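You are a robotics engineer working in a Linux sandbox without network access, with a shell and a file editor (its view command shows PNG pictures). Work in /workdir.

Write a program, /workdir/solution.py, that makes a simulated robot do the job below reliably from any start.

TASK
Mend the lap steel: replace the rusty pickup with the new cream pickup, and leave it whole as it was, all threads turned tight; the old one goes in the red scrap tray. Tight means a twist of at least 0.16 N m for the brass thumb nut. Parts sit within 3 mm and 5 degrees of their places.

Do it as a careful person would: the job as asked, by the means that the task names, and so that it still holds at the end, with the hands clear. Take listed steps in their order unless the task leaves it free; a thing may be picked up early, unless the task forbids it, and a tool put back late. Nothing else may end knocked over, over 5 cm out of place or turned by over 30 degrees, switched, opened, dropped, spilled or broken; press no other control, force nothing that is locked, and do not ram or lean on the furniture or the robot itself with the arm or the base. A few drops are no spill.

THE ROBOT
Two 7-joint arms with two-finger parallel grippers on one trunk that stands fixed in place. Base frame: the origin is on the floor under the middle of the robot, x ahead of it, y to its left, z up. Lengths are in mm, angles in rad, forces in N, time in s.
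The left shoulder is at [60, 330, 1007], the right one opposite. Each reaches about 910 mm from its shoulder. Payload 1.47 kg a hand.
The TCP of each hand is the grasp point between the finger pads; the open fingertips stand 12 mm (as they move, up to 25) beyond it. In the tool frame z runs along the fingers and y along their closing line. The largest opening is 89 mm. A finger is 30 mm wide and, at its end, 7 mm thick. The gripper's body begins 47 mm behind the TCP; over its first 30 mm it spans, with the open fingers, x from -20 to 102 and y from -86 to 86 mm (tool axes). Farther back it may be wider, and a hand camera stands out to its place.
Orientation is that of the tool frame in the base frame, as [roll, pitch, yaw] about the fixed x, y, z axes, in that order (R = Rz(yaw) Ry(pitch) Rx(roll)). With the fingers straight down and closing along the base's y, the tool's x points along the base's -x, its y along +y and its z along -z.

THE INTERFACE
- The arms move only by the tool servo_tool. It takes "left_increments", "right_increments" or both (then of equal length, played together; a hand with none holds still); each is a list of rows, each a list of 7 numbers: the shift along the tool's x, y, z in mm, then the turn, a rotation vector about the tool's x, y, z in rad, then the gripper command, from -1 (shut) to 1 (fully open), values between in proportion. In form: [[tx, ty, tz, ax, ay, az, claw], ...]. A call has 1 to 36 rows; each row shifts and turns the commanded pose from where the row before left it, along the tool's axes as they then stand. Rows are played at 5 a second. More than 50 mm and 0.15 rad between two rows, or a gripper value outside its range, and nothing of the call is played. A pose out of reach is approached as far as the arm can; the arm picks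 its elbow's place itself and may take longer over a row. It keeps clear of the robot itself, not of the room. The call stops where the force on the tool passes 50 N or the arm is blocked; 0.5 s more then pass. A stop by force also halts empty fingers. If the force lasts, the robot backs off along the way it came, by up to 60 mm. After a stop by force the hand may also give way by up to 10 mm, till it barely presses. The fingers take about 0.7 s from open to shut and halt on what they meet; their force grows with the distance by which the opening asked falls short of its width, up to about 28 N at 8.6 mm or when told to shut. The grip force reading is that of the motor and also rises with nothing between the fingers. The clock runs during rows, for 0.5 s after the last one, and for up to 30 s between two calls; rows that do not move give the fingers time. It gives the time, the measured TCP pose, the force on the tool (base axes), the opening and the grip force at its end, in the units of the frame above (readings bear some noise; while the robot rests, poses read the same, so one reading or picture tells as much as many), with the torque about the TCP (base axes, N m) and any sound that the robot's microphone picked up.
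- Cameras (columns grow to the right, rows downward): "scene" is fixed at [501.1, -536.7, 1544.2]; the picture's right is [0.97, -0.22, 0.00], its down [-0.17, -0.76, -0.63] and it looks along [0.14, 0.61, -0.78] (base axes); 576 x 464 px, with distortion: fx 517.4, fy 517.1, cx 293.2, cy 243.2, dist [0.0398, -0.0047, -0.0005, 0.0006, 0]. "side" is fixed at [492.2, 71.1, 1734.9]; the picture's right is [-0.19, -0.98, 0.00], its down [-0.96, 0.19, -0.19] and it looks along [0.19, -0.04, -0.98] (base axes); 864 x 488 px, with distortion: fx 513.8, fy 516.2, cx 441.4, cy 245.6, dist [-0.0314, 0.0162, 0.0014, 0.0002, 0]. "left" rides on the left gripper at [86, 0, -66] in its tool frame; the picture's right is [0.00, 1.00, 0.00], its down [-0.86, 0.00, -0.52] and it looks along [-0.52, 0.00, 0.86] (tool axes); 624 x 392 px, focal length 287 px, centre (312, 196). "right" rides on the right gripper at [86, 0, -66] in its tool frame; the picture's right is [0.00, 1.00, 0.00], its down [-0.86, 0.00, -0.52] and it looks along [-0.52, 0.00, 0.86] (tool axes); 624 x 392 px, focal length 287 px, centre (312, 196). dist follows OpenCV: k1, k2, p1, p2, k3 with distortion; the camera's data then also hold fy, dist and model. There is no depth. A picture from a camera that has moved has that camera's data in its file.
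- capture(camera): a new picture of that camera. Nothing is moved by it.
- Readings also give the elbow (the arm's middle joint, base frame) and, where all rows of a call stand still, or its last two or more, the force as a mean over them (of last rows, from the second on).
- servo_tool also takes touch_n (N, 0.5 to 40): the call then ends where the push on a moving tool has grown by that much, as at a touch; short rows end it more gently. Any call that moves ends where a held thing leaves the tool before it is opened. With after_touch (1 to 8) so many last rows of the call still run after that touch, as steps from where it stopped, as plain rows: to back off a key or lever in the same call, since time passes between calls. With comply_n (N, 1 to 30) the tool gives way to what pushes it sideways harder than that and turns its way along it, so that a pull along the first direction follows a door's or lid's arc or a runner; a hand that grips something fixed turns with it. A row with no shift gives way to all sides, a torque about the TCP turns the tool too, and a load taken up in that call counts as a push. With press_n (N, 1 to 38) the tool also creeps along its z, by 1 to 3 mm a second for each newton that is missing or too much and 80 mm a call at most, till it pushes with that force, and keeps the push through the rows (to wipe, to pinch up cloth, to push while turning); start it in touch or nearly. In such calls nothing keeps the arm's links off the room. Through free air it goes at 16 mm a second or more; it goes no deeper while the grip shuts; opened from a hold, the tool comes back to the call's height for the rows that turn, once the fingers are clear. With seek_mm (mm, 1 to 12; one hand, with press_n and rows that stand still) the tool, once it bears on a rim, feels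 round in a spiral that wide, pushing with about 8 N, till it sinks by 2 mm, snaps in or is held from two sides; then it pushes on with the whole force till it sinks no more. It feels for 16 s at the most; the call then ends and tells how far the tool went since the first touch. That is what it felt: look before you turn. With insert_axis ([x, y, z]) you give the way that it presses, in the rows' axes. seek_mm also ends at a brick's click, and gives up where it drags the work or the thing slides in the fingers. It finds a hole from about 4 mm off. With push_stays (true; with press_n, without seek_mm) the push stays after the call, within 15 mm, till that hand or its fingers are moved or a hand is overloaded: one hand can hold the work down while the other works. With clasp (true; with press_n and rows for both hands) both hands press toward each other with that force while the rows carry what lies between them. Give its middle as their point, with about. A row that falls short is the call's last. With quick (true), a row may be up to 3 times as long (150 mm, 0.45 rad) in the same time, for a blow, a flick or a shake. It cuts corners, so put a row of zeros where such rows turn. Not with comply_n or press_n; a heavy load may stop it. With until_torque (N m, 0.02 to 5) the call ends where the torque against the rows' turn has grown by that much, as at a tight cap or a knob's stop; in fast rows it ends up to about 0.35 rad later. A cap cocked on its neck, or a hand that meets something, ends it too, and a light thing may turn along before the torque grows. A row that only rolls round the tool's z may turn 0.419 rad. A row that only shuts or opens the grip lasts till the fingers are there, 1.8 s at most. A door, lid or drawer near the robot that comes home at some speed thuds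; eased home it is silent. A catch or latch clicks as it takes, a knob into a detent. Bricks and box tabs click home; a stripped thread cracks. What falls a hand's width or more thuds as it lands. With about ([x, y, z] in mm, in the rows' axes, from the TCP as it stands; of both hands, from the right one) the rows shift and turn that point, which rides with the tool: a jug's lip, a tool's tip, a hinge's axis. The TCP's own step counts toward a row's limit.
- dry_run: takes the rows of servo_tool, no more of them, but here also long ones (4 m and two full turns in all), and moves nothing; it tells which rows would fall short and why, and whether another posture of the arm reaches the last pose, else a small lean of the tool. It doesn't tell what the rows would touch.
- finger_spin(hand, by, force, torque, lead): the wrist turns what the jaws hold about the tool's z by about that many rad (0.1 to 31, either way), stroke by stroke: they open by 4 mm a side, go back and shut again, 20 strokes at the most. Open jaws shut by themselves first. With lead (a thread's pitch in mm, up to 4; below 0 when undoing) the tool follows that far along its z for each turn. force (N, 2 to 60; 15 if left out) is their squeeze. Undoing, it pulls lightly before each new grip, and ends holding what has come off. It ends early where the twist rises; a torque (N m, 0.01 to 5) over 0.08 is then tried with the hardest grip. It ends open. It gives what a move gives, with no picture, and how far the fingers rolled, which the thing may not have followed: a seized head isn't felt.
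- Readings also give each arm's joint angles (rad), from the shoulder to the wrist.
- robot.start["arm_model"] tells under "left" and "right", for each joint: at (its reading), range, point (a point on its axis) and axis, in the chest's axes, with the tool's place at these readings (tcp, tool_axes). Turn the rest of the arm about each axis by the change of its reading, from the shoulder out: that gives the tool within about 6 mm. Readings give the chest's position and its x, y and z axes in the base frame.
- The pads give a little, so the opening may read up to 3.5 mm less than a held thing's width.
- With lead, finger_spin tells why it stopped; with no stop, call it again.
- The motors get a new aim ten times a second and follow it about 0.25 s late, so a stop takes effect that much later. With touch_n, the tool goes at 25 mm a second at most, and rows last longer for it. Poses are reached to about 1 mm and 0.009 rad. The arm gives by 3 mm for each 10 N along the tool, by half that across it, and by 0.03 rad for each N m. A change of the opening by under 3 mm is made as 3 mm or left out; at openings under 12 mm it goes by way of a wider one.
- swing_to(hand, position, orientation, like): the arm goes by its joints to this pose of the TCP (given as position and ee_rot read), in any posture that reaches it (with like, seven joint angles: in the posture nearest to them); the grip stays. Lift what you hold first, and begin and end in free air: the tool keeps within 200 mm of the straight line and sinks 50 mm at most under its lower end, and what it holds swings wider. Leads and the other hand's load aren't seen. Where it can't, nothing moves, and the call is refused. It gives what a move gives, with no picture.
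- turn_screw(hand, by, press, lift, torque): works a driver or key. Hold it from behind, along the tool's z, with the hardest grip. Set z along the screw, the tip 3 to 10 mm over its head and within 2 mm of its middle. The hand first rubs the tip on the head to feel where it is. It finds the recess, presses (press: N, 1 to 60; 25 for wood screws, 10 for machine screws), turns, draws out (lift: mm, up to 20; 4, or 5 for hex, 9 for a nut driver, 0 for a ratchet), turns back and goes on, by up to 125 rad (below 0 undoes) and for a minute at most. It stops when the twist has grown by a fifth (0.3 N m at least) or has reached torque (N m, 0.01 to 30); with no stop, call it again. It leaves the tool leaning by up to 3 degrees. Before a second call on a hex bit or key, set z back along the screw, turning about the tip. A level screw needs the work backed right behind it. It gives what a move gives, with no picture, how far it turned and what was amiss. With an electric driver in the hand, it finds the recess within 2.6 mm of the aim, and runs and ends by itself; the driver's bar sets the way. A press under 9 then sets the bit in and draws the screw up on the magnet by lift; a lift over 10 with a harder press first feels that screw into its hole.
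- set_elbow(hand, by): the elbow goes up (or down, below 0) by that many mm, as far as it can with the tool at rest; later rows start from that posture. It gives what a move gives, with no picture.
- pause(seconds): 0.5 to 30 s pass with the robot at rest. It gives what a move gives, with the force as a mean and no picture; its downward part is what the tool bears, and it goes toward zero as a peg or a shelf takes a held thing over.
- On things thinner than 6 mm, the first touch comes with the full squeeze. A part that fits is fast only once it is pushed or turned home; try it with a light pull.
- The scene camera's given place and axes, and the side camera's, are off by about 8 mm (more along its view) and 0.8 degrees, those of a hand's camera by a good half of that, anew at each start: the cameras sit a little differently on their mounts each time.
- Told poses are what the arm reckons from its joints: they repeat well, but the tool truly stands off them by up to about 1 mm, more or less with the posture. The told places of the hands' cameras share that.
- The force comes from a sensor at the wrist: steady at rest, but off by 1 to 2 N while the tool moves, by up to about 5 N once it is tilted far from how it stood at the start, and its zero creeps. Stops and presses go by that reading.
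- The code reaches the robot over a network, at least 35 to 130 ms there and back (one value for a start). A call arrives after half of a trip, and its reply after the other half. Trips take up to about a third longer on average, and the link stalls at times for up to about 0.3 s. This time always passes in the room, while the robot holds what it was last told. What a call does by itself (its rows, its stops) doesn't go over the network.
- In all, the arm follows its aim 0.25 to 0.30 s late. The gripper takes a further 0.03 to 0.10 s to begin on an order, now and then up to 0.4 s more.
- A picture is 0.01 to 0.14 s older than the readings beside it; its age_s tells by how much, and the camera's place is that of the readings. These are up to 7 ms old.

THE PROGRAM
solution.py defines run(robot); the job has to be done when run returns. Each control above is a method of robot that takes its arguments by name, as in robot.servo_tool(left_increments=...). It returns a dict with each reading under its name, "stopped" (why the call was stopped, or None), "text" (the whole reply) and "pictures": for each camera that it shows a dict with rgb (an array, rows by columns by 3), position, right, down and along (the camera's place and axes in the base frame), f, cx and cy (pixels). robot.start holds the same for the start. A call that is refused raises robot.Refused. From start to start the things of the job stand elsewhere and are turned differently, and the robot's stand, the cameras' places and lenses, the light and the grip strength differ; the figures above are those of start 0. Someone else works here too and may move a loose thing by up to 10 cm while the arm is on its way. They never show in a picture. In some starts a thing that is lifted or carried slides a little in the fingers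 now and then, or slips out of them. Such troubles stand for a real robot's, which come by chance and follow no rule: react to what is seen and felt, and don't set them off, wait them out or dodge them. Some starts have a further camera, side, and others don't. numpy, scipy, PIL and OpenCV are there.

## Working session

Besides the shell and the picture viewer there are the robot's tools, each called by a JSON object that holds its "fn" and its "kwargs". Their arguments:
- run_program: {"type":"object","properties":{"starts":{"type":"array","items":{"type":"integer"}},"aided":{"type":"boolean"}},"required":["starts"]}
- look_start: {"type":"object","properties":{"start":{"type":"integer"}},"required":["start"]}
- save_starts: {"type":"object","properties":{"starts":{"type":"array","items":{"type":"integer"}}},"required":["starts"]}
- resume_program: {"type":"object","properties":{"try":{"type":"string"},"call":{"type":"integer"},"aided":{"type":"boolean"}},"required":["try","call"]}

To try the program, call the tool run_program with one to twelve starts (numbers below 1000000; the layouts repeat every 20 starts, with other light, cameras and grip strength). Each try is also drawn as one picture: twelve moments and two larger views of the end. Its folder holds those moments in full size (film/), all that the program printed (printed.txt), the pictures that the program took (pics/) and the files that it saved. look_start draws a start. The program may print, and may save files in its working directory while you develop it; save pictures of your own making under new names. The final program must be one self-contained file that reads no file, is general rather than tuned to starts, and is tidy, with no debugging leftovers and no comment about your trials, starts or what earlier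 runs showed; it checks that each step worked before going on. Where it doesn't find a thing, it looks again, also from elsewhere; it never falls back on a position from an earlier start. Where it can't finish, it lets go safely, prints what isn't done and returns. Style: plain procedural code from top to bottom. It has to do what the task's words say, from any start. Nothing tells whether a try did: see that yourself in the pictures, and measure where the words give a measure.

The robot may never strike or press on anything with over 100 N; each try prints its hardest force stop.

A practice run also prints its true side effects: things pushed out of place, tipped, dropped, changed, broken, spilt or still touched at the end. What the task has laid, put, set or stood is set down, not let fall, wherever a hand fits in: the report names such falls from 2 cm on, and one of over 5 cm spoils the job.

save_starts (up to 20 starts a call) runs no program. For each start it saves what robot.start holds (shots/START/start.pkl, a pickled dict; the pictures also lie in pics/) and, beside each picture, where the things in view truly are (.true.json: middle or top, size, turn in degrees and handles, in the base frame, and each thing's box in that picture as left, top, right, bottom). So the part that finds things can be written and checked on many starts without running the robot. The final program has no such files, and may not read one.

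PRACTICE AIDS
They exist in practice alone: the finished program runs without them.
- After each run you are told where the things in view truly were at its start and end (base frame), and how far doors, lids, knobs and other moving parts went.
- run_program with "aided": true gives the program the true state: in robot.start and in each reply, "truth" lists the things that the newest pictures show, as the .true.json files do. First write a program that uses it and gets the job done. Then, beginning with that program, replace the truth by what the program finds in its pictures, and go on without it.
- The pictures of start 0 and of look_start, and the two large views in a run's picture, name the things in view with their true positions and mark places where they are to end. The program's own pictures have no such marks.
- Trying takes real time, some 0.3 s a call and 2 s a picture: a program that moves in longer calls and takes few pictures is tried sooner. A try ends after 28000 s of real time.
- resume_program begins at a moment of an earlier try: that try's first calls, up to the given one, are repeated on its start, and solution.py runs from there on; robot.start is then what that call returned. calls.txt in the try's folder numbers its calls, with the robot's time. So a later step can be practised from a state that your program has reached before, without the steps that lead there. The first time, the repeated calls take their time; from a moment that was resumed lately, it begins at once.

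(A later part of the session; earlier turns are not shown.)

```bash
cd /workdir && ls -la . src dev && wc -l src/* && cat dev/build.sh && cat src/a_models.py
```

```text
.:
total 96
drwxr-xr-x 10 agent agent  4096 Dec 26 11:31 .
drwxr-xr-x 22 root  root   4096 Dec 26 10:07 ..
drwxr-xr-x  2 agent agent  4096 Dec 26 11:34 __pycache__
drwxr-xr-x  2 agent agent  4096 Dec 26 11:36 dev
drwxr-xr-x  2 agent agent  4096 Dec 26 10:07 pics
drwxr-xr-x 17 agent agent  4096 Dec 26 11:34 runs
drwxr-xr-x 62 agent agent  4096 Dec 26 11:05 shots
-rw-r--r--  1 agent agent 51094 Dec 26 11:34 solution.py
drwxr-xr-x  2 agent agent  4096 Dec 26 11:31 src
drwxr-xr-x  3 agent agent  4096 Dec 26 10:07 start0
-rw-r--r--  1 agent agent   520 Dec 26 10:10 tool_sum.py
drwxr-xr-x  2 agent agent  4096 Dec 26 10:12 v

dev:
total 120
drwxr-xr-x  2 agent agent 4096 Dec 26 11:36 .
drwxr-xr-x 10 agent agent 4096 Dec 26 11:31 ..
-rw-r--r--  1 agent agent 1363 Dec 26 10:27 an6.py
-rw-r--r--  1 agent agent 2224 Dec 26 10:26 ba.py
-rw-r--r--  1 agent agent 2427 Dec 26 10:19 base.py
-rwxr-xr-x  1 agent agent  181 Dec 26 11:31 build.sh
-rw-r--r--  1 agent agent 2028 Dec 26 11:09 col.py
-rw-r--r--  1 agent agent  794 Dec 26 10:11 e1.py
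-rw-r--r--  1 agent agent 1109 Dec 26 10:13 e2.py
-rw-r--r--  1 agent agent  407 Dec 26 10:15 e3.py
-rw-r--r--  1 agent agent 1351 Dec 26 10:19 e4.py
-rw-r--r--  1 agent agent 1427 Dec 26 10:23 e5.py
-rw-r--r--  1 agent agent  530 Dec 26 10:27 e6.py
-rw-r--r--  1 agent agent 1697 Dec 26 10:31 e7.py
-rw-r--r--  1 agent agent  912 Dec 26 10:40 e8.py
-rw-r--r--  1 agent agent  993 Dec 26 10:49 e9.py
-rw-r--r--  1 agent agent 2107 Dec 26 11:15 g1.py
-rw-r--r--  1 agent agent 2099 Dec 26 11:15 g2.py
-rw-r--r--  1 agent agent  614 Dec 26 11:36 g3.py
-rw-r--r--  1 agent agent 2032 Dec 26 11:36 geo.py
-rw-r--r--  1 agent agent 3336 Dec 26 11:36 log.py
-rw-r--r--  1 agent agent 3325 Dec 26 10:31 mo.py
-rw-r--r--  1 agent agent  866 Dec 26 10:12 mont.py
-rw-r--r--  1 agent agent 1375 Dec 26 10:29 ortho.py
-rw-r--r--  1 agent agent 2420 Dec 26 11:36 t.py
-rw-r--r--  1 agent agent  398 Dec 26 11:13 t1.py
-rw-r--r--  1 agent agent  872 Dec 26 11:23 t2.py
-rw-r--r--  1 agent agent  654 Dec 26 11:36 t3.py
-rw-r--r--  1 agent agent  200 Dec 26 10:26 x0.npy
-rw-r--r--  1 agent agent  340 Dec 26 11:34 x1.py

src:
total 64
drwxr-xr-x  2 agent agent  4096 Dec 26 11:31 .
drwxr-xr-x 10 agent agent  4096 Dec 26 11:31 ..
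-rw-r--r--  1 agent agent  6194 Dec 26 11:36 a_models.py
-rw-r--r--  1 agent agent 11722 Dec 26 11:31 b_vision.py
-rw-r--r--  1 agent agent  7398 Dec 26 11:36 c_arms.py
-rw-r--r--  1 agent agent  8387 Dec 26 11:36 d_seeing.py
-rw-r--r--  1 agent agent 14125 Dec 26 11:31 e_job.py
  145 src/a_models.py
  227 src/b_vision.py
  160 src/c_arms.py
  193 src/d_seeing.py
  357 src/e_job.py
 1082 total
#!/bin/bash
cd /workdir; cat src/a_models.py src/b_vision.py src/c_arms.py src/d_seeing.py src/e_job.py "$@" > solution.py && python3 -m py_compile solution.py && wc -l solution.py
"""Swaps the lap steel's rusty pickup for the cream one.

Nut off, hand rest off, old pickup into the tray; then new pickup, hand rest and nut on again.
Things are found by their colour and placed exactly by laying a model's edges on the picture of a
hand camera. Poses are 4 x 4 matrices in the base frame; lengths are in mm, angles in rad.
"""
from types import SimpleNamespace

import cv2
import numpy as np
from scipy.optimize import least_squares
from scipy.spatial.transform import Rotation

TABLE = 740.0
UP = np.array([0.0, 0.0, 1.0])


class Setback(Exception):
    """A step did not work and may be tried again."""


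# ---------------------------------------------------------------- frames

def frame(place=(0, 0, 0), turn=(0, 0, 0)):
    """A pose from a place and a rotation (matrix or rotation vector)."""
    pose = np.eye(4)
    pose[:3, :3] = turn if np.ndim(turn) == 2 else Rotation.from_rotvec(turn).as_matrix()
    pose[:3, 3] = place
    return pose


def inverse(pose):
    return np.linalg.inv(pose)


def apply(pose, points):
    return np.asarray(points) @ pose[:3, :3].T + pose[:3, 3]


def raised(pose, height):
    return frame(height * UP) @ pose


def rotation_vector(pose):
    return Rotation.from_matrix(pose[:3, :3]).as_rotvec()


def distance(a, b):
    return np.linalg.norm(a[:3, 3] - b[:3, 3])


def angle_between(a, b):
    return np.linalg.norm(rotation_vector(inverse(a) @ b))


def heading(pose):
    return np.arctan2(pose[1, 0], pose[0, 0])


def tilt(pose):
    return np.arccos(np.clip(pose[2, 2], -1, 1))


def wrap(angle, period=2 * np.pi):
    return (angle + period / 2) % period - period / 2


# ---------------------------------------------------------------- the things
# A shape is a list of (convex solid, material), lowest first; a solid is an array of its corners.
# Edges within one material are not looked for, nor are those of material 0, which only hides.

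def block(x0, x1, y0, y1, z0, z1, corner=0.0, bevel=0.0):
    """A box with rounded upright edges and bevelled level ones."""
    arc = np.linspace(0, np.pi / 2, 7)
    points = []
    for inset, rise in ((bevel, 0), (0.3 * bevel, 0.3 * bevel), (0, bevel)):
        radius = max(corner - inset, 0)
        points += [(x + sx * (radius * np.cos(a) - radius - inset), y + sy * (radius * np.sin(a) - radius - inset), z)
                   for x, sx in ((x0, -1), (x1, 1)) for y, sy in ((y0, -1), (y1, 1))
                   for z in (z0 + rise, z1 - rise) for a in arc]
    return np.unique(np.round(points, 3), axis=0)


def disc(x, y, radius, z0, z1):
    return block(x - radius, x + radius, y - radius, y + radius, z0, z1, radius)


def body_piece(stations):
    """A stretch of the guitar's body, from (place along it, half width) pairs."""
    return np.array([(side * (half - inset), y - inset * (y > 100), z) for y, half in stations
                     for side in (-1, 1) for z, inset in ((0, 1.5), (-1.5, 0), (-40, 0), (-42, 2))])


def sheet_piece(profile):
    """A stretch of the hand rest's bent sheet, from (place along it, height) pairs."""
    return np.array([(x, y, z) for x, z in profile for y in (-18.1, 18.1)])


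STRINGS = 10.5 * (np.arange(6) - 2.5)
BOUT = ((-100, 69.1), (-55, 80.9), (-40, 84.5), (-25, 86.4), (55, 86.4), (66, 85), (80, 81.4), (92, 76.3),
        (102, 68.9), (109, 59.5), (113.6, 45), (115.1, 22.5))
NECK = ((-100, 69.1), (-140, 57.9), (-170, 53.3), (-200, 50), (-280, 44.5), (-400, 38.6), (-540, 38), (-678, 42))
BEND = np.array([(39 + r * np.cos(a), 16 + r * np.sin(a)) for a in np.linspace(0, np.pi / 2, 5) for r in (7, 9)])

# The guitar's origin is the middle of the pocket's mouth, with y toward the bridge.
GUITAR = ([(body_piece(BOUT), 1)]
          + [(body_piece(NECK[n:n + 2]), 1) for n in range(len(NECK) - 1)]
          + [(block(-29.3 + n / 4, 29.3 - n / 4, -155.7 - 95 * n, -60.7 - 95 * n, 0, 2.6), 2) for n in range(5)]
          + [(block(-36.9, 36.9, 46, 88.1, 0, 2.4), 3)]
          + [(disc(x, 74.1, 1.65, 2.4, 2.4), 4) for x in STRINGS]
          + [(block(-38, 38, 40, 50, 0, 15), 0)]
          + [(disc(x, 62, 9.6, 0, 12), 5) for x in (-61.1, 61.1)])
# The other origins are the middles of the things' feet, with x along their length.
PICKUP = [(block(-36.1, 36.1, -12.2, 12.2, 0, 22.2, 4.1, 2.6), 1)] + [(disc(x, 0, 2.4, 22.7, 22.7), 2) for x in STRINGS]
REST = ([(block(46, 75.3, -18.1, 18.1, 0, 2, 4) * (side, 1, 1), 1) for side in (-1, 1)]
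        + [(disc(x, 0, 3, 2, 2), 2) for x in (-64, 64)]
        + [(sheet_piece(profile) * (side, 1, 1), 1) for side in (-1, 1)
           for profile in (((46, 0), (48, 0), (46, 16), (48, 16)), BEND)]
        + [(sheet_piece(((-40, 23), (-40, 25), (40, 23), (40, 25))), 1)])
NUT = [(disc(0, 0, 9.1, 0, 3.4), 1), (disc(0, 0, 5, 3.4, 27), 1), (disc(0, 0, 12.1, 27, 37.1), 1)]
TRAY = [(block(-70, 70, -50.1, 50.1, 0, 31, 8.5, 2.4), 1)]

# A colour is log(red / green) and log(green / blue), less those of the table's top, and their spreads.
TEAL, WOOD = (0, 0, 0.17, 0.2), (0.88, 0.38, 0.22, 0.2)
SIDE, BACK = (np.pi / 2, 0, 0), (np.pi, 0, 0)
THINGS = {
    "guitar": SimpleNamespace(shape=GUITAR, colour=WOOD, period=2 * np.pi, topples=()),
    "tray": SimpleNamespace(shape=TRAY, colour=(1.3, 0.08, 0.45, 0.15), period=np.pi, topples=()),
    "old pickup": SimpleNamespace(shape=PICKUP, colour=(0.9, 0.45, 0.3, 0.28), period=np.pi, topples=(SIDE, BACK),
                                  width=24, hold=36.5, seat=frame((0, 0, -10))),
    "new pickup": SimpleNamespace(shape=PICKUP, colour=(0.48, 0.25, 0.14, 0.14), period=np.pi, topples=(SIDE, BACK),
                                  width=24, hold=36.5, seat=frame((0, 0, -10))),
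    "hand rest": SimpleNamespace(shape=REST, colour=(0.43, 0.04, 0.14, 0.11), period=np.pi, topples=(SIDE, BACK),
                                 width=36, hold=33, seat=frame((0, 0, 0))),
    "nut": SimpleNamespace(shape=NUT, colour=(0.62, 0.7, 0.28, 0.3), period=0, topples=((0, 1.46, 0), BACK),
                           width=24, hold=49.5, seat=frame((-64, 0, 2))),
}


def solids(name, pose):
    return [apply(pose, solid) for solid, _ in THINGS[name].shape]


def corners(name, pose):
    return np.vstack(solids(name, pose))
```

```bash
cd /workdir && cat src/b_vision.py
```

```text
# ---------------------------------------------------------------- pictures

CAMERA_ON_TOOL = frame((86.43, 0, -66.85), [[0, -0.85636, -0.51638], [1, 0, 0], [0, -0.51638, 0.85636]])


def fingertip(opening):
    """How far the fingers reach beyond the TCP."""
    return 24.5 - 12.5 * (opening / 89) ** 3


def finger_solids(opening):
    tip, gap = fingertip(opening) + 1.5, opening / 2 - 1
    pieces = (block(-16, 16, gap, gap + 10, -20, tip), block(-18, 18, gap, gap + 21, -45, tip - 24),
              block(-18, 18, gap + 10, 80, -55, tip - 60))
    return [piece * (1, side, 1) for piece in pieces for side in (-1, 1)]


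def make_view(picture, mount=np.eye(4), opening=None):
    """A picture as lightness and colour against the table's top, with its camera and blind parts."""
    rgb, f, cx, cy = (picture[key] for key in ("rgb", "f", "cx", "cy"))
    if "dist" in picture:
        lens = np.array([[f, 0, cx], [0, picture.get("fy", f), cy], [0, 0, 1]])
        rgb = cv2.undistort(rgb, lens, np.array(picture["dist"], float), None, np.array([[f, 0, cx], [0, f, cy], [0, 0, 1]]))
    logs = np.log(cv2.GaussianBlur(rgb.astype(np.float32), (0, 0), 0.7) + 6)
    colour = np.dstack([logs.mean(2), logs[..., 0] - logs[..., 1], logs[..., 1] - logs[..., 2]])
    top = colour[(colour[..., 1] < -0.2) & (colour[..., 0] > 3.6)]
    colour -= np.median(top, axis=0) if len(top) > 500 else np.float32([4.5, -0.41, 0])
    told = frame(picture["position"], np.array([picture[key] for key in ("right", "down", "along")]).T)
    view = SimpleNamespace(colour=colour, f=f, centre=np.array([cx, cy]), told=told, camera=told @ mount,
                           tool=told @ inverse(CAMERA_ON_TOOL), blind=np.zeros(rgb.shape[:2], np.uint8))
    if opening is not None:
        for solid in finger_solids(opening):
            paint(view.blind, view, apply(view.tool, solid), 255)
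    return view


def project(view, points, camera=None):
    seen = apply(inverse(view.camera if camera is None else camera), points)
    return seen[..., :2] / np.maximum(seen[..., 2:], 1) * view.f + view.centre


def fill_hull(canvas, pixels, value):
    """Fills the convex hull of the pixels and gives the indices of its corners."""
    hull = cv2.convexHull(pixels.astype(np.float32), returnPoints=False).ravel()
    cv2.fillConvexPoly(canvas, np.round(pixels[hull] * 16).astype(np.int32), value, shift=4)
    return hull


def paint(canvas, view, solid, value):
    if apply(inverse(view.camera), solid)[:, 2].min() > 15:
        return fill_hull(canvas, project(view, solid), value)
    return None


def sample(image, pixels, outside=0, method=cv2.INTER_LINEAR):
    return cv2.remap(image, pixels.astype(np.float32), None, method, borderValue=(outside,) * 4)


def likeness(view, colour):
    """From 0 to 1 for each pixel: how well it matches the colour."""
    away = (((view.colour[..., 1:] - np.float32(colour[:2])) / np.float32(colour[2:])) ** 2).sum(2)
    return 1 / (1 + away ** 2)


def render(shape, pose, view, covers):
    """For each pixel the number of the solid that it shows (255: hidden), and the solids' outlines."""
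    layer = np.zeros_like(view.blind)
    eye = apply(inverse(pose), view.camera[:3, 3])
    hulls = []
    for n, (solid, _) in enumerate(shape):
        turned_away = np.ptp(solid[:, 2]) == 0 and eye[2] - solid[0, 2] < 0.3 * np.linalg.norm(eye - solid[0])
        hulls.append(None if turned_away else paint(layer, view, apply(pose, solid), n + 1))
    for solid in covers:
        paint(layer, view, solid, 255)
    return np.maximum(layer, view.blind), hulls


def material_table(shape):
    return np.array([0] + [material for _, material in shape] + [0] * (255 - len(shape)))


def edge_points(shape, pose, view, covers):
    """Points along those edges of a shape that the view should show, their normals and materials."""
    layer, hulls = render(shape, pose, view, covers)
    material_of = material_table(shape)
    found = [np.zeros((0, 6))]
    for n, ((solid, material), hull) in enumerate(zip(shape, hulls)):
        if hull is None or not material:
            continue
        ring = solid[np.append(hull, hull[0])]
        sides = np.diff(project(view, apply(pose, ring)), axis=0)
        lengths = np.linalg.norm(sides, axis=1) + 1e-9
        ends = np.append(0, np.cumsum(lengths))
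        at = np.arange(1e-10, min(ends[-1], 6000), 3.0)
        side = np.searchsorted(ends, at) - 1
        points = ring[side] + (ring[side + 1] - ring[side]) * ((at - ends[side]) / lengths[side])[:, None]
        normals = sides[side][:, ::-1] * (1, -1) / lengths[side, None]
        lines = project(view, apply(pose, points))[:, None] + normals[:, None] * np.array([[-3], [0], [2], [4]])
        across = sample(layer, lines, 255, cv2.INTER_NEAREST)
        on, beyond = across[:, 1], across[:, 2]
        keep = (across.max(1) < 255) & (beyond <= n) & (material_of[beyond] != material)
        keep &= (on <= n + 1) | (material_of[on] == material)
        found.append(np.c_[points, normals, np.full(len(at), material)][keep])
    found = np.vstack(found)
    return found[:, :3], found[:, 3:5], found[:, 5]


def edge_strength(view, pixels, normals, reach):
    """How strongly the picture changes along each normal, in half-pixel steps out to the reach."""
    steps = np.arange(-2 * reach - 2, 2 * reach + 3) / 2
    lines = pixels[:, None] + normals[:, None] * steps[:, None]
    along = normals[:, None, ::-1] * (1, -1)
    profile = sum(sample(view.colour, lines + k * along, np.nan) for k in (-1, 0, 1)) / 3
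    change = (profile[:, 4:] - profile[:, :-4]) * np.float32([0.5, 1, 0.7])
    return np.nan_to_num(np.linalg.norm(change, axis=2))


def nearest_edges(view, pixels, normals, width):
    """For each point, how many pixels along its normal a strong near edge lies, and its strength."""
    strength = edge_strength(view, pixels, normals, 5)
    before, middle, after = strength[:, :-2], strength[:, 1:-1], strength[:, 2:]
    at = np.arange(-9, 10) / 2
    merit = middle * ((middle >= before) & (middle > after)) * np.exp(-0.5 * (at / width) ** 2)
    best = np.arange(len(pixels)), merit.argmax(1)
    fraction = (after - before)[best] / (2 * (2 * middle - before - after)[best] + 1e-6)
    return at[best[1]] + np.clip(fraction, -1, 1) / 2, middle[best]


def nudged(pose, axes, change):
    """The pose shifted along the given axes and turned round them."""
    turn = Rotation.from_rotvec(axes @ change[3:]).as_matrix()
    return frame(pose[:3, 3] + axes @ change[:3], turn @ pose[:3, :3])


def fit(shape, guess, view, slack, covers=(), axes=np.eye(3)):
    """Lays a shape's edges on the picture's. slack is how far off the guess may be along and round the axes.

    Two rounds of random trials get near; three of robust least squares finish. The support is the
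    share of the shape's visible edges that the picture bears out.
    """
    slack = np.asarray(slack, float) + 1e-6
    change = np.zeros(6)
    dice = np.random.default_rng(0)
    for spread, width in ((1, 2.5), (0.3, 1.2), (0, 2.5), (0, 1.5), (0, 1.2)):
        pose = nudged(guess, axes, change * slack)
        points, normals, materials = edge_points(shape, pose, view, covers)
        if len(points) < 20:
            return SimpleNamespace(pose=guess, support=0.0, merit=0.0)
        pixels = project(view, apply(pose, points))
        shifted = [project(view, apply(nudged(guess, axes, (change + unit / 100) * slack), points)) for unit in np.eye(6)]
        slopes = 100 * ((np.array(shifted) - pixels) * normals).sum(2).T
        if spread:
            reach = int(min(70, 4 + 2.5 * spread * np.linalg.norm(slopes, axis=1).max()))
            strength = edge_strength(view, pixels, normals, reach)
            strength = cv2.GaussianBlur(strength / (strength + 0.15), (0, 0), 2 * width, sigmaY=0.01)
            trials = dice.normal(size=(3000, 6)) * spread * dice.uniform(0, 1, (3000, 1)) ** 0.3
            columns = np.clip(np.round(2 * (slopes @ trials.T + reach)).astype(int), 0, 4 * reach)
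            change = change + trials[np.take_along_axis(strength, columns, 1).mean(0).argmax()]
            continue
        offset, strength = nearest_edges(view, pixels, normals, width)
        swell = 0.4 * (materials[:, None] == np.unique(materials))  # blur widens or narrows each material
        system = np.c_[slopes, swell]
        prior = np.append(change, np.zeros(swell.shape[1]))
        step = np.zeros(len(prior))
        for _ in range(8):
            weight = strength ** 2 / (strength ** 2 + 0.01) / (1 + ((offset - system @ step) / (0.4 * width)) ** 2)
            step = np.linalg.solve(system.T @ (system * weight[:, None]) + np.eye(len(prior)),
                                   system.T @ (weight * offset) - prior)
        change = change + step[:6]
    good = (abs(offset - system @ step) < 1) & (strength > 0.07)
    targets = pixels + normals * (offset - swell @ step[6:])[:, None]
    return SimpleNamespace(pose=nudged(guess, axes, change * slack), support=good.mean(),
                           merit=good.sum() - 0.5 * (~good).sum(), marks=good[materials == 2],
                           points=points[good], normals=normals[good], targets=targets[good])


def colour_share(name, shape, pose, view, covers):
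    """How well the thing's place in the picture shows the thing's colour."""
    inside = material_table(shape)[render(shape, pose, view, covers)[0]] == 1
    return likeness(view, THINGS[name].colour)[inside].mean() if inside.any() else 0.0


# ---------------------------------------------------------------- the table from above

CELL = 3.0
PLAN = np.dstack(np.meshgrid(np.arange(380, 1100, CELL), np.arange(-900, 1000, CELL)))


def cell_of(points):
    return (np.asarray(points)[..., :2] - PLAN[0, 0]) / CELL


def from_above(view, image, height):
    """An image of this view as it would lie on a level plane; 0 where the camera does not see."""
    pixels = project(view, np.dstack([PLAN, np.full(PLAN.shape[:2], height)]))
    return sample(image * (view.blind == 0), np.clip(pixels, -10, 10000))


def lying(name, turn, surface):
    """The pose of a thing that lies so turned on a surface, with its middle over the origin."""
    points = corners(name, frame(turn=turn))
    middle = (points.min(0) + points.max(0)) / 2
    return frame((-middle[0], -middle[1], surface - points[:, 2].min()), turn)


def spot(name, view, turn=(0, 0, 0), surface=TABLE):
    """Where a patch of the thing's colour and outline stands out most: how much (up to 2), and its pose."""
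    thing, rest = THINGS[name], lying(name, turn, surface)
    points = corners(name, rest)
    ground = likeness(view, TEAL if surface < TABLE + 20 else WOOD)
    evidence = from_above(view, likeness(view, thing.colour) - ground, 0.35 * surface + 0.65 * points[:, 2].max())
    radius = int(np.linalg.norm(points[:, :2], axis=1).max() / CELL) + 6
    period = thing.period or (np.pi * 2 if abs(rest[2, 2]) < 0.5 else 0.01)
    best = 0.0, rest
    for yaw in np.arange(0, period, min(0.17, 8 / radius)):
        pose = frame(turn=yaw * UP) @ rest
        layer = np.zeros((2 * radius + 1,) * 2, np.uint8)
        for solid, material in thing.shape:
            fill_hull(layer, apply(pose, solid)[:, :2] / CELL + radius, 1 if material == 1 or name != "guitar" else 2)
        ring = cv2.dilate(layer, np.ones((11, 11))).astype(bool) & ~cv2.dilate(layer, np.ones((3, 3))).astype(bool)
        stencil = (layer == 1) / (layer == 1).sum() - ring / ring.sum()
        _, score, _, (column, row) = cv2.minMaxLoc(cv2.filter2D(evidence, -1, stencil, borderType=cv2.BORDER_CONSTANT))
        if score > best[0]:
            best = score, frame((*PLAN[row, column], 0)) @ pose
    return best
```

```bash
cd /workdir && cat src/c_arms.py
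```

```text
# ---------------------------------------------------------------- the arms

HANDS = ("left", "right")
HANG = frame(turn=np.diag([1.0, -1.0, -1.0]))  # fingers down, camera on the +x side
TRAVEL_HEIGHT = TABLE + 135
OPEN = 89


def begin(robot):
    """All that the program keeps track of."""
    job = SimpleNamespace(robot=robot, reading=robot.start, arms={}, worker=None, places={}, lost=set(),
                          seated={"old pickup", "hand rest", "nut"}, bare=np.zeros(PLAN.shape[:2], bool))
    for hand in HANDS:
        shoulder = np.add(robot.start["chest position"], robot.start["arm_model"][hand]["point"][0])
        job.arms[hand] = SimpleNamespace(shoulder=shoulder, aim=tool_pose(job, hand), opening=OPEN,
                                         mount=np.eye(4), held=None, grip=None)
    return job


def tool_pose(job, hand):
    return frame(job.reading[hand + "_position"], Rotation.from_euler("xyz", job.reading[hand + "_ee_rot"]).as_matrix())


def outward(job, hand, place):
    """The direction from the shoulder to a place."""
    x, y = place[:2] - job.arms[hand].shoulder[:2]
    return np.arctan2(y, x)


def nearest_hands(job, place):
    return sorted(HANDS, key=lambda hand: np.linalg.norm(place - job.arms[hand].shoulder))


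def within_reach(job, hand, pose):
    """The wrist lies 247 mm behind the TCP and 76 mm aside; the arm must not be quite stretched."""
    wrist = apply(pose, (0, 0, -247)) - job.arms[hand].shoulder
    along = wrist @ pose[:3, 2]
    return np.hypot(along, np.linalg.norm(wrist - along * pose[:3, 2]) - 76) < 634


def rows_between(job, hand, start, goal, step):
    """Rows for a straight move that rolls the wrist the way its last joint has room."""
    turn = start[:3, :3].T @ goal[:3, :3]
    roll = np.arctan2(turn[1, 0] - turn[0, 1], turn[0, 0] + turn[1, 1])
    if abs(roll) > 0.3:
        joint = job.reading[hand + "_joint angles"][6] * (-1 if hand == "left" else 1)
        roll = wrap(joint + roll) - joint
    lean = rotation_vector(frame(turn=turn) @ frame(turn=-roll * UP))
    shift = goal[:3, 3] - start[:3, 3]
    count = int(max(np.linalg.norm(shift) / step, (abs(roll) + np.linalg.norm(lean)) / 0.14)) + 1
    poses = [frame(share * shift) @ start @ frame(turn=share * lean) @ frame(turn=share * roll * UP)
             for share in np.linspace(0, 1, count + 1)]
    steps = [inverse(a) @ b for a, b in zip(poses, poses[1:])]
    return [[*change[:3, 3].tolist(), *rotation_vector(change).tolist()] for change in steps]


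def is_holding(job, hand, name):
    return job.reading[hand + "_gripper_force"] > 8 and abs(job.reading[hand + "_opening"] - THINGS[name].width) < 5


def move(job, hand, goal=None, opening=None, step=40, still=0, **options):
    """Moves the tool straight to a pose. With a touch or a press asked for, tells whether it ended so."""
    arm = job.arms[hand]
    start = arm.aim
    goal = start if goal is None else goal
    arm.opening = arm.opening if opening is None else opening
    claw = float(2 * arm.opening / OPEN - 1)
    rows = [row + [claw] for row in rows_between(job, hand, start, goal, step) + [[0] * 6] * still]
    for first in range(0, len(rows), 36):
        job.reading = job.robot.servo_tool(**{hand + "_increments": rows[first:first + 36]}, **options)
        if job.reading["stopped"]:
            break
    stopped, reached = job.reading["stopped"], tool_pose(job, hand)
    aim, way = goal, goal[:3, 3] - start[:3, 3]
    if stopped and way.any():
        aim = frame(way * ((reached - goal)[:3, 3] @ way) / (way @ way)) @ goal
    # The robot keeps its commanded pose between calls, and a reading is only a coarse sample of it.
    close = distance(aim, reached) < 2.5 and angle_between(aim, reached) < 0.025 and "press_n" not in options
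    error = np.append((reached - aim)[:3, 3], rotation_vector(reached @ inverse(aim)))
    arm.aim = nudged(aim, np.eye(3), 0.3 * error) if close else reached
    if arm.held:
        name = arm.held
        job.places[name] = reached @ inverse(arm.grip)
        if not is_holding(job, hand, name):
            arm.held = None
            job.lost.add(name)
            raise Setback(f"the {name} slipped from the fingers")
    if not options and (stopped or distance(goal, reached) > 8 or angle_between(goal, reached) > 0.08):
        raise Setback(f"the {hand} arm did not get there ({stopped or 'it fell short'})")
    return bool(stopped)


def set_jaws(job, hand, opening):
    move(job, hand, opening=opening, still=4)


def spin(job, hand, **options):
    """Lets the robot turn the nut stroke by stroke; gives its reason for stopping early."""
    job.reading = job.robot.finger_spin(hand=hand, force=25, **options)
    arm = job.arms[hand]
    arm.aim = tool_pose(job, hand)
    arm.opening = 0 if is_holding(job, hand, "nut") else job.reading[hand + "_opening"]
    return job.reading["stopped"]


def go_over(job, hand, goal, height, opening=None):
    """Up to the height, across and down; straight there if the goal is right above or below."""
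    start = job.arms[hand].aim
    if np.linalg.norm((goal - start)[:2, 3]) > 12 or angle_between(start, goal) > 0.2:
        if start[2, 3] < height - 3:
            move(job, hand, raised(start, height - start[2, 3]), step=20)
        if goal[2, 3] < height - 3:
            move(job, hand, raised(goal, height - goal[2, 3]), opening, step=30)
    move(job, hand, goal, opening, step=30)


def go_home(job, hand):
    """Takes an empty hand out of the way, to its own side."""
    home = frame(job.arms[hand].shoulder * (1, 1.3, 1) + (350, 0, 0)) @ HANG
    if distance(job.arms[hand].aim, home) > 20:
        go_over(job, hand, home, TRAVEL_HEIGHT + 60, OPEN)


def travel(job, hand, goal, opening=OPEN):
    """Takes an empty hand to a pose, over all that is on the table."""
    go_home(job, HANDS[hand == "left"])
    go_over(job, hand, goal, TRAVEL_HEIGHT, opening)


def height_map(job, without=None):
    heights = np.full(PLAN.shape[:2], TABLE, np.float32)
    known = [solid for name, pose in job.places.items() if name != without for solid in solids(name, pose)]
    for solid in sorted(known, key=lambda solid: solid[:, 2].max()):
        fill_hull(heights, cell_of(solid), float(solid[:, 2].max()))
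    return heights


def carry(job, hand, pose):
    """Carries the held thing to a pose, no higher than clears what lies on the way."""
    arm = job.arms[hand]
    points = corners(arm.held, job.places[arm.held])
    way = np.zeros(PLAN.shape[:2], np.uint8)
    ends = [tuple(cell_of(end[:3, 3]).astype(int).tolist()) for end in (job.places[arm.held], pose)]
    cv2.line(way, *ends, 1, int((np.linalg.norm(np.ptp(points, axis=0)) + 50) / CELL))
    clear = max(height_map(job, arm.held)[way > 0].max(), TABLE + 25) + 9
    go_over(job, hand, pose @ arm.grip, clear + arm.aim[2, 3] - points[:, 2].min())


def outlook(job, hand, place, reach, aside=0.0, lean=0.0):
    """A tool pose whose camera sees a place from so far; aside turns it from facing the shoulder."""
    away = outward(job, hand, place)
    seen_at = apply(CAMERA_ON_TOOL, (0, -0.09 * reach, reach))
    for lean in np.arange(lean, 1.0, 0.06):
        leaning = frame(place, lean * np.array([np.sin(away), -np.cos(away), 0]))
        pose = leaning @ frame(turn=(away + aside) * UP) @ HANG @ frame(-seen_at)
        if within_reach(job, hand, pose):
            break
    return pose
```

```bash
cd /workdir && cat src/d_seeing.py
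```

```text
# ---------------------------------------------------------------- finding things

NEAR = (3, 3, 0.8, 0.002, 0.002, 0.03)
ROUGH = (12, 12, 3, 0.003, 0.003, 0.1)
ASKEW = (6, 6, 6, 0.15, 0.15, 0.1)


def look(job, camera):
    picture = job.robot.capture(camera=camera)["pictures"][camera]
    if camera in HANDS:
        return make_view(picture, job.arms[camera].mount, job.reading[camera + "_opening"])
    return make_view(picture)


def look_at(job, hand, place, reach, aside=0.0, lean=0.0):
    travel(job, hand, outlook(job, hand, place, reach, aside, lean))
    return look(job, hand)


def look_wide(job, hand, place):
    return look_at(job, hand, place, 400, lean=0.45)


def note_bare_table(job, view):
    """Brings the map of bare table up to date wherever no known thing is in the way."""
    known = view.blind.copy()
    for name, pose in job.places.items():
        for solid in solids(name, pose):
            paint(known, view, solid, 255)
    seen = from_above(view, np.float32(cv2.dilate(known, np.ones((11, 11))) == 0), TABLE) > 0.99
    seen &= np.linalg.norm(PLAN - view.camera[:2, 3], axis=2) < 1.6 * (view.camera[2, 3] - TABLE)
    teal = cv2.medianBlur(from_above(view, likeness(view, TEAL), TABLE), 3) > 0.3
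    job.bare[seen] = teal[seen]


def covers_of(job, name):
    """The solids of the things that may hide this one."""
    top = corners(name, job.places[name])[:, 2].max() if name in job.places and name != "guitar" else 0
    return [solid for other, pose in job.places.items() if other not in (name, "guitar", *job.lost)
            and corners(other, pose)[:, 2].max() > top for solid in solids(other, pose)]


def off_seat(job, name, pose):
    """How far a part is from its place on the guitar: sideways, up and in angle."""
    off = inverse(job.places["guitar"] @ THINGS[name].seat) @ pose
    twist = wrap(heading(off), THINGS[name].period) if THINGS[name].period else 0
    return np.linalg.norm(off[:2, 3]), off[2, 3], np.hypot(tilt(off), twist)


def match(job, name, view, guess, slack, axes=np.eye(3)):
    """Fits a thing near a guess; gives the fit if both its edges and its colour are there."""
    shape, covers = THINGS[name].shape, covers_of(job, name)
    if shape is PICKUP and "guitar" in job.places:
        aside, above, _ = off_seat(job, name, guess)
        if aside < 6 and above < 10:
            shape = [(np.maximum(solid, (-np.inf, -np.inf, 10 - above)), material) for solid, material in shape]
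    found = fit(shape, guess, view, slack, covers, axes)
    if found.support > 0.6 and colour_share(name, shape, found.pose, view, covers) > 0.3:
        return found
    return None


def spots(job, name, view):
    """The likely poses of a thing in a view, however it lies, on the table or the guitar."""
    thing = THINGS[name]
    surfaces = (TABLE, TABLE + 42) if thing.topples and "guitar" in job.places else (TABLE,)
    found = [spot(name, view, turn, surface) for turn in ((0, 0, 0), *thing.topples) for surface in surfaces]
    return sorted((item for item in found if item[0] > 0.4), key=lambda item: -item[0])


def note_place(job, name, pose):
    job.places[name] = pose
    job.lost.discard(name)
    if name == "guitar":
        for part in job.seated:
            job.places[part] = pose @ THINGS[part].seat


def see(job, name, view):
    """Finds a thing in a view, first where it should be, and notes its pose."""
    found = None
    if name not in job.lost:
        found = match(job, name, view, job.places[name], NEAR)
    if found is None or found.support < 0.75:
        rivals = [match(job, name, view, pose, ROUGH) for _, pose in spots(job, name, view)]
        found = max(filter(None, [found, *rivals]), key=lambda rival: rival.merit, default=None)
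    if found is None:
        job.lost.add(name)
        raise Setback(f"the {name} is not where it was")
    note_place(job, name, found.pose)


def see_in_hand(job, hand, view):
    """Measures how the held thing sits between the fingers."""
    arm = job.arms[hand]
    guess, axes = view.tool @ inverse(arm.grip), view.tool[:3, :3]
    as_taken = match(job, arm.held, view, guess, (1, 1, 0.6, 0.01, 0.012, 0.01), axes)
    slid = match(job, arm.held, view, guess, (6, 1, 6, 0.015, 0.2, 0.015), axes)
    found = as_taken if as_taken and (not slid or as_taken.support > slid.support - 0.08) else slid
    if found is None:
        raise Setback(f"the {arm.held} does not sit well in the fingers")
    job.places[arm.held] = found.pose
    arm.grip = inverse(found.pose) @ view.tool


def lookouts(job, name):
    """One view after another: over the thing's last place, from the fixed cameras, then along the table."""
    if name in job.places:
        place = np.append(job.places[name][:2, 3], TABLE)
        yield look_wide(job, nearest_hands(job, place)[0], place)
    for hand in HANDS:
        go_home(job, hand)
    for camera in job.robot.start["pictures"]:
        if camera not in HANDS:
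            yield look(job, camera)
    for y in (100, 400, -200, -500):
        place = np.array([680, y, TABLE])
        yield look_wide(job, nearest_hands(job, place)[0], place)


def search(job, name):
    """Looks for a thing that is not where it was, and makes sure of it from close by."""
    if name in job.places and name not in job.lost:
        return
    job.lost.add(name)
    for view in lookouts(job, name):
        for _, pose in spots(job, name, view)[:1]:
            hand = nearest_hands(job, pose[:3, 3])[0]
            try:
                see(job, name, look_at(job, hand, pose[:3, 3], 210 if THINGS[name].topples else 340, lean=0.2))
                return
            except Setback:
                pass
    raise Setback(f"the {name} is nowhere to be seen")


def solve_mount(views, fits, height):
    """How the camera sits on its mount, and the pose of a level thing, from fits of it in several views."""
    guess = frame((*fits[0].pose[:2, 3], height), heading(fits[0].pose) * UP)
    spread = np.array([5, 5, 5, 0.008, 0.008, 0.008, 30, 30, 0.3, 0.0005, 0.0005, 0.2] + [0.4] * 3 * len(views))

    def unpack(values):
        values = values * spread
        return frame(values[:3], values[3:6]), nudged(guess, np.eye(3), values[6:12]), values[12:].reshape(-1, 3)

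    def misses(values):
        mount, pose, arm_errors = unpack(values)
        terms = [values]
        for view, found, error in zip(views, fits, arm_errors):
            pixels = project(view, apply(pose, found.points) + error, view.told @ mount)
            terms.append(((pixels - found.targets) * found.normals).sum(1) * 10 / np.sqrt(len(pixels)))
        return np.concatenate(terms)

    result = least_squares(misses, np.zeros(len(spread)))
    if result.cost > 35 * len(views):
        raise Setback("the views do not agree")
    return unpack(result.x)[:2]


def calibrate(job, hand, name, height):
    """Looks at a thing from three sides to learn both its pose and how the hand's camera sits."""
    search(job, name)
    wide = look_wide(job, hand, job.places[name][:3, 3])
    see(job, name, wide)
    views, fits = [], []
    for reach, aside, lean in ((190, 1.35, 0), (215, 0, 0.35), (190, -1.35, 0)):
        views.append(look_at(job, hand, job.places[name][:3, 3], reach, aside, lean))
        fits.append(match(job, name, views[-1], job.places[name], (6, 6, 5, 0.01, 0.01, 0.02)))
        if fits[-1] is None:
            raise Setback(f"the {name} is not where it was")
    job.arms[hand].mount, pose = solve_mount(views, fits, height)
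    note_place(job, name, pose)
    wide.camera = wide.told @ job.arms[hand].mount
    note_bare_table(job, wide)


def survey(job):
    """Finds the guitar, the tray and the new pickup, and calibrates both hands' cameras."""
    start = job.robot.start
    views = {camera: make_view(picture, opening=start.get(camera + "_opening"))
             for camera, picture in start["pictures"].items()}
    for name in {"guitar", "tray", "new pickup"} - set(job.places):
        score, pose = max((spot(name, view) for view in views.values()), key=lambda item: item[0])
        if score > 0.5:
            note_place(job, name, pose)
    for hand in HANDS:
        note_bare_table(job, views[hand])
    search(job, "guitar")
    job.worker, helper = nearest_hands(job, job.places["guitar"][:3, 3])
    calibrate(job, helper, "tray", TABLE)
    calibrate(job, job.worker, "guitar", TABLE + 42)
```

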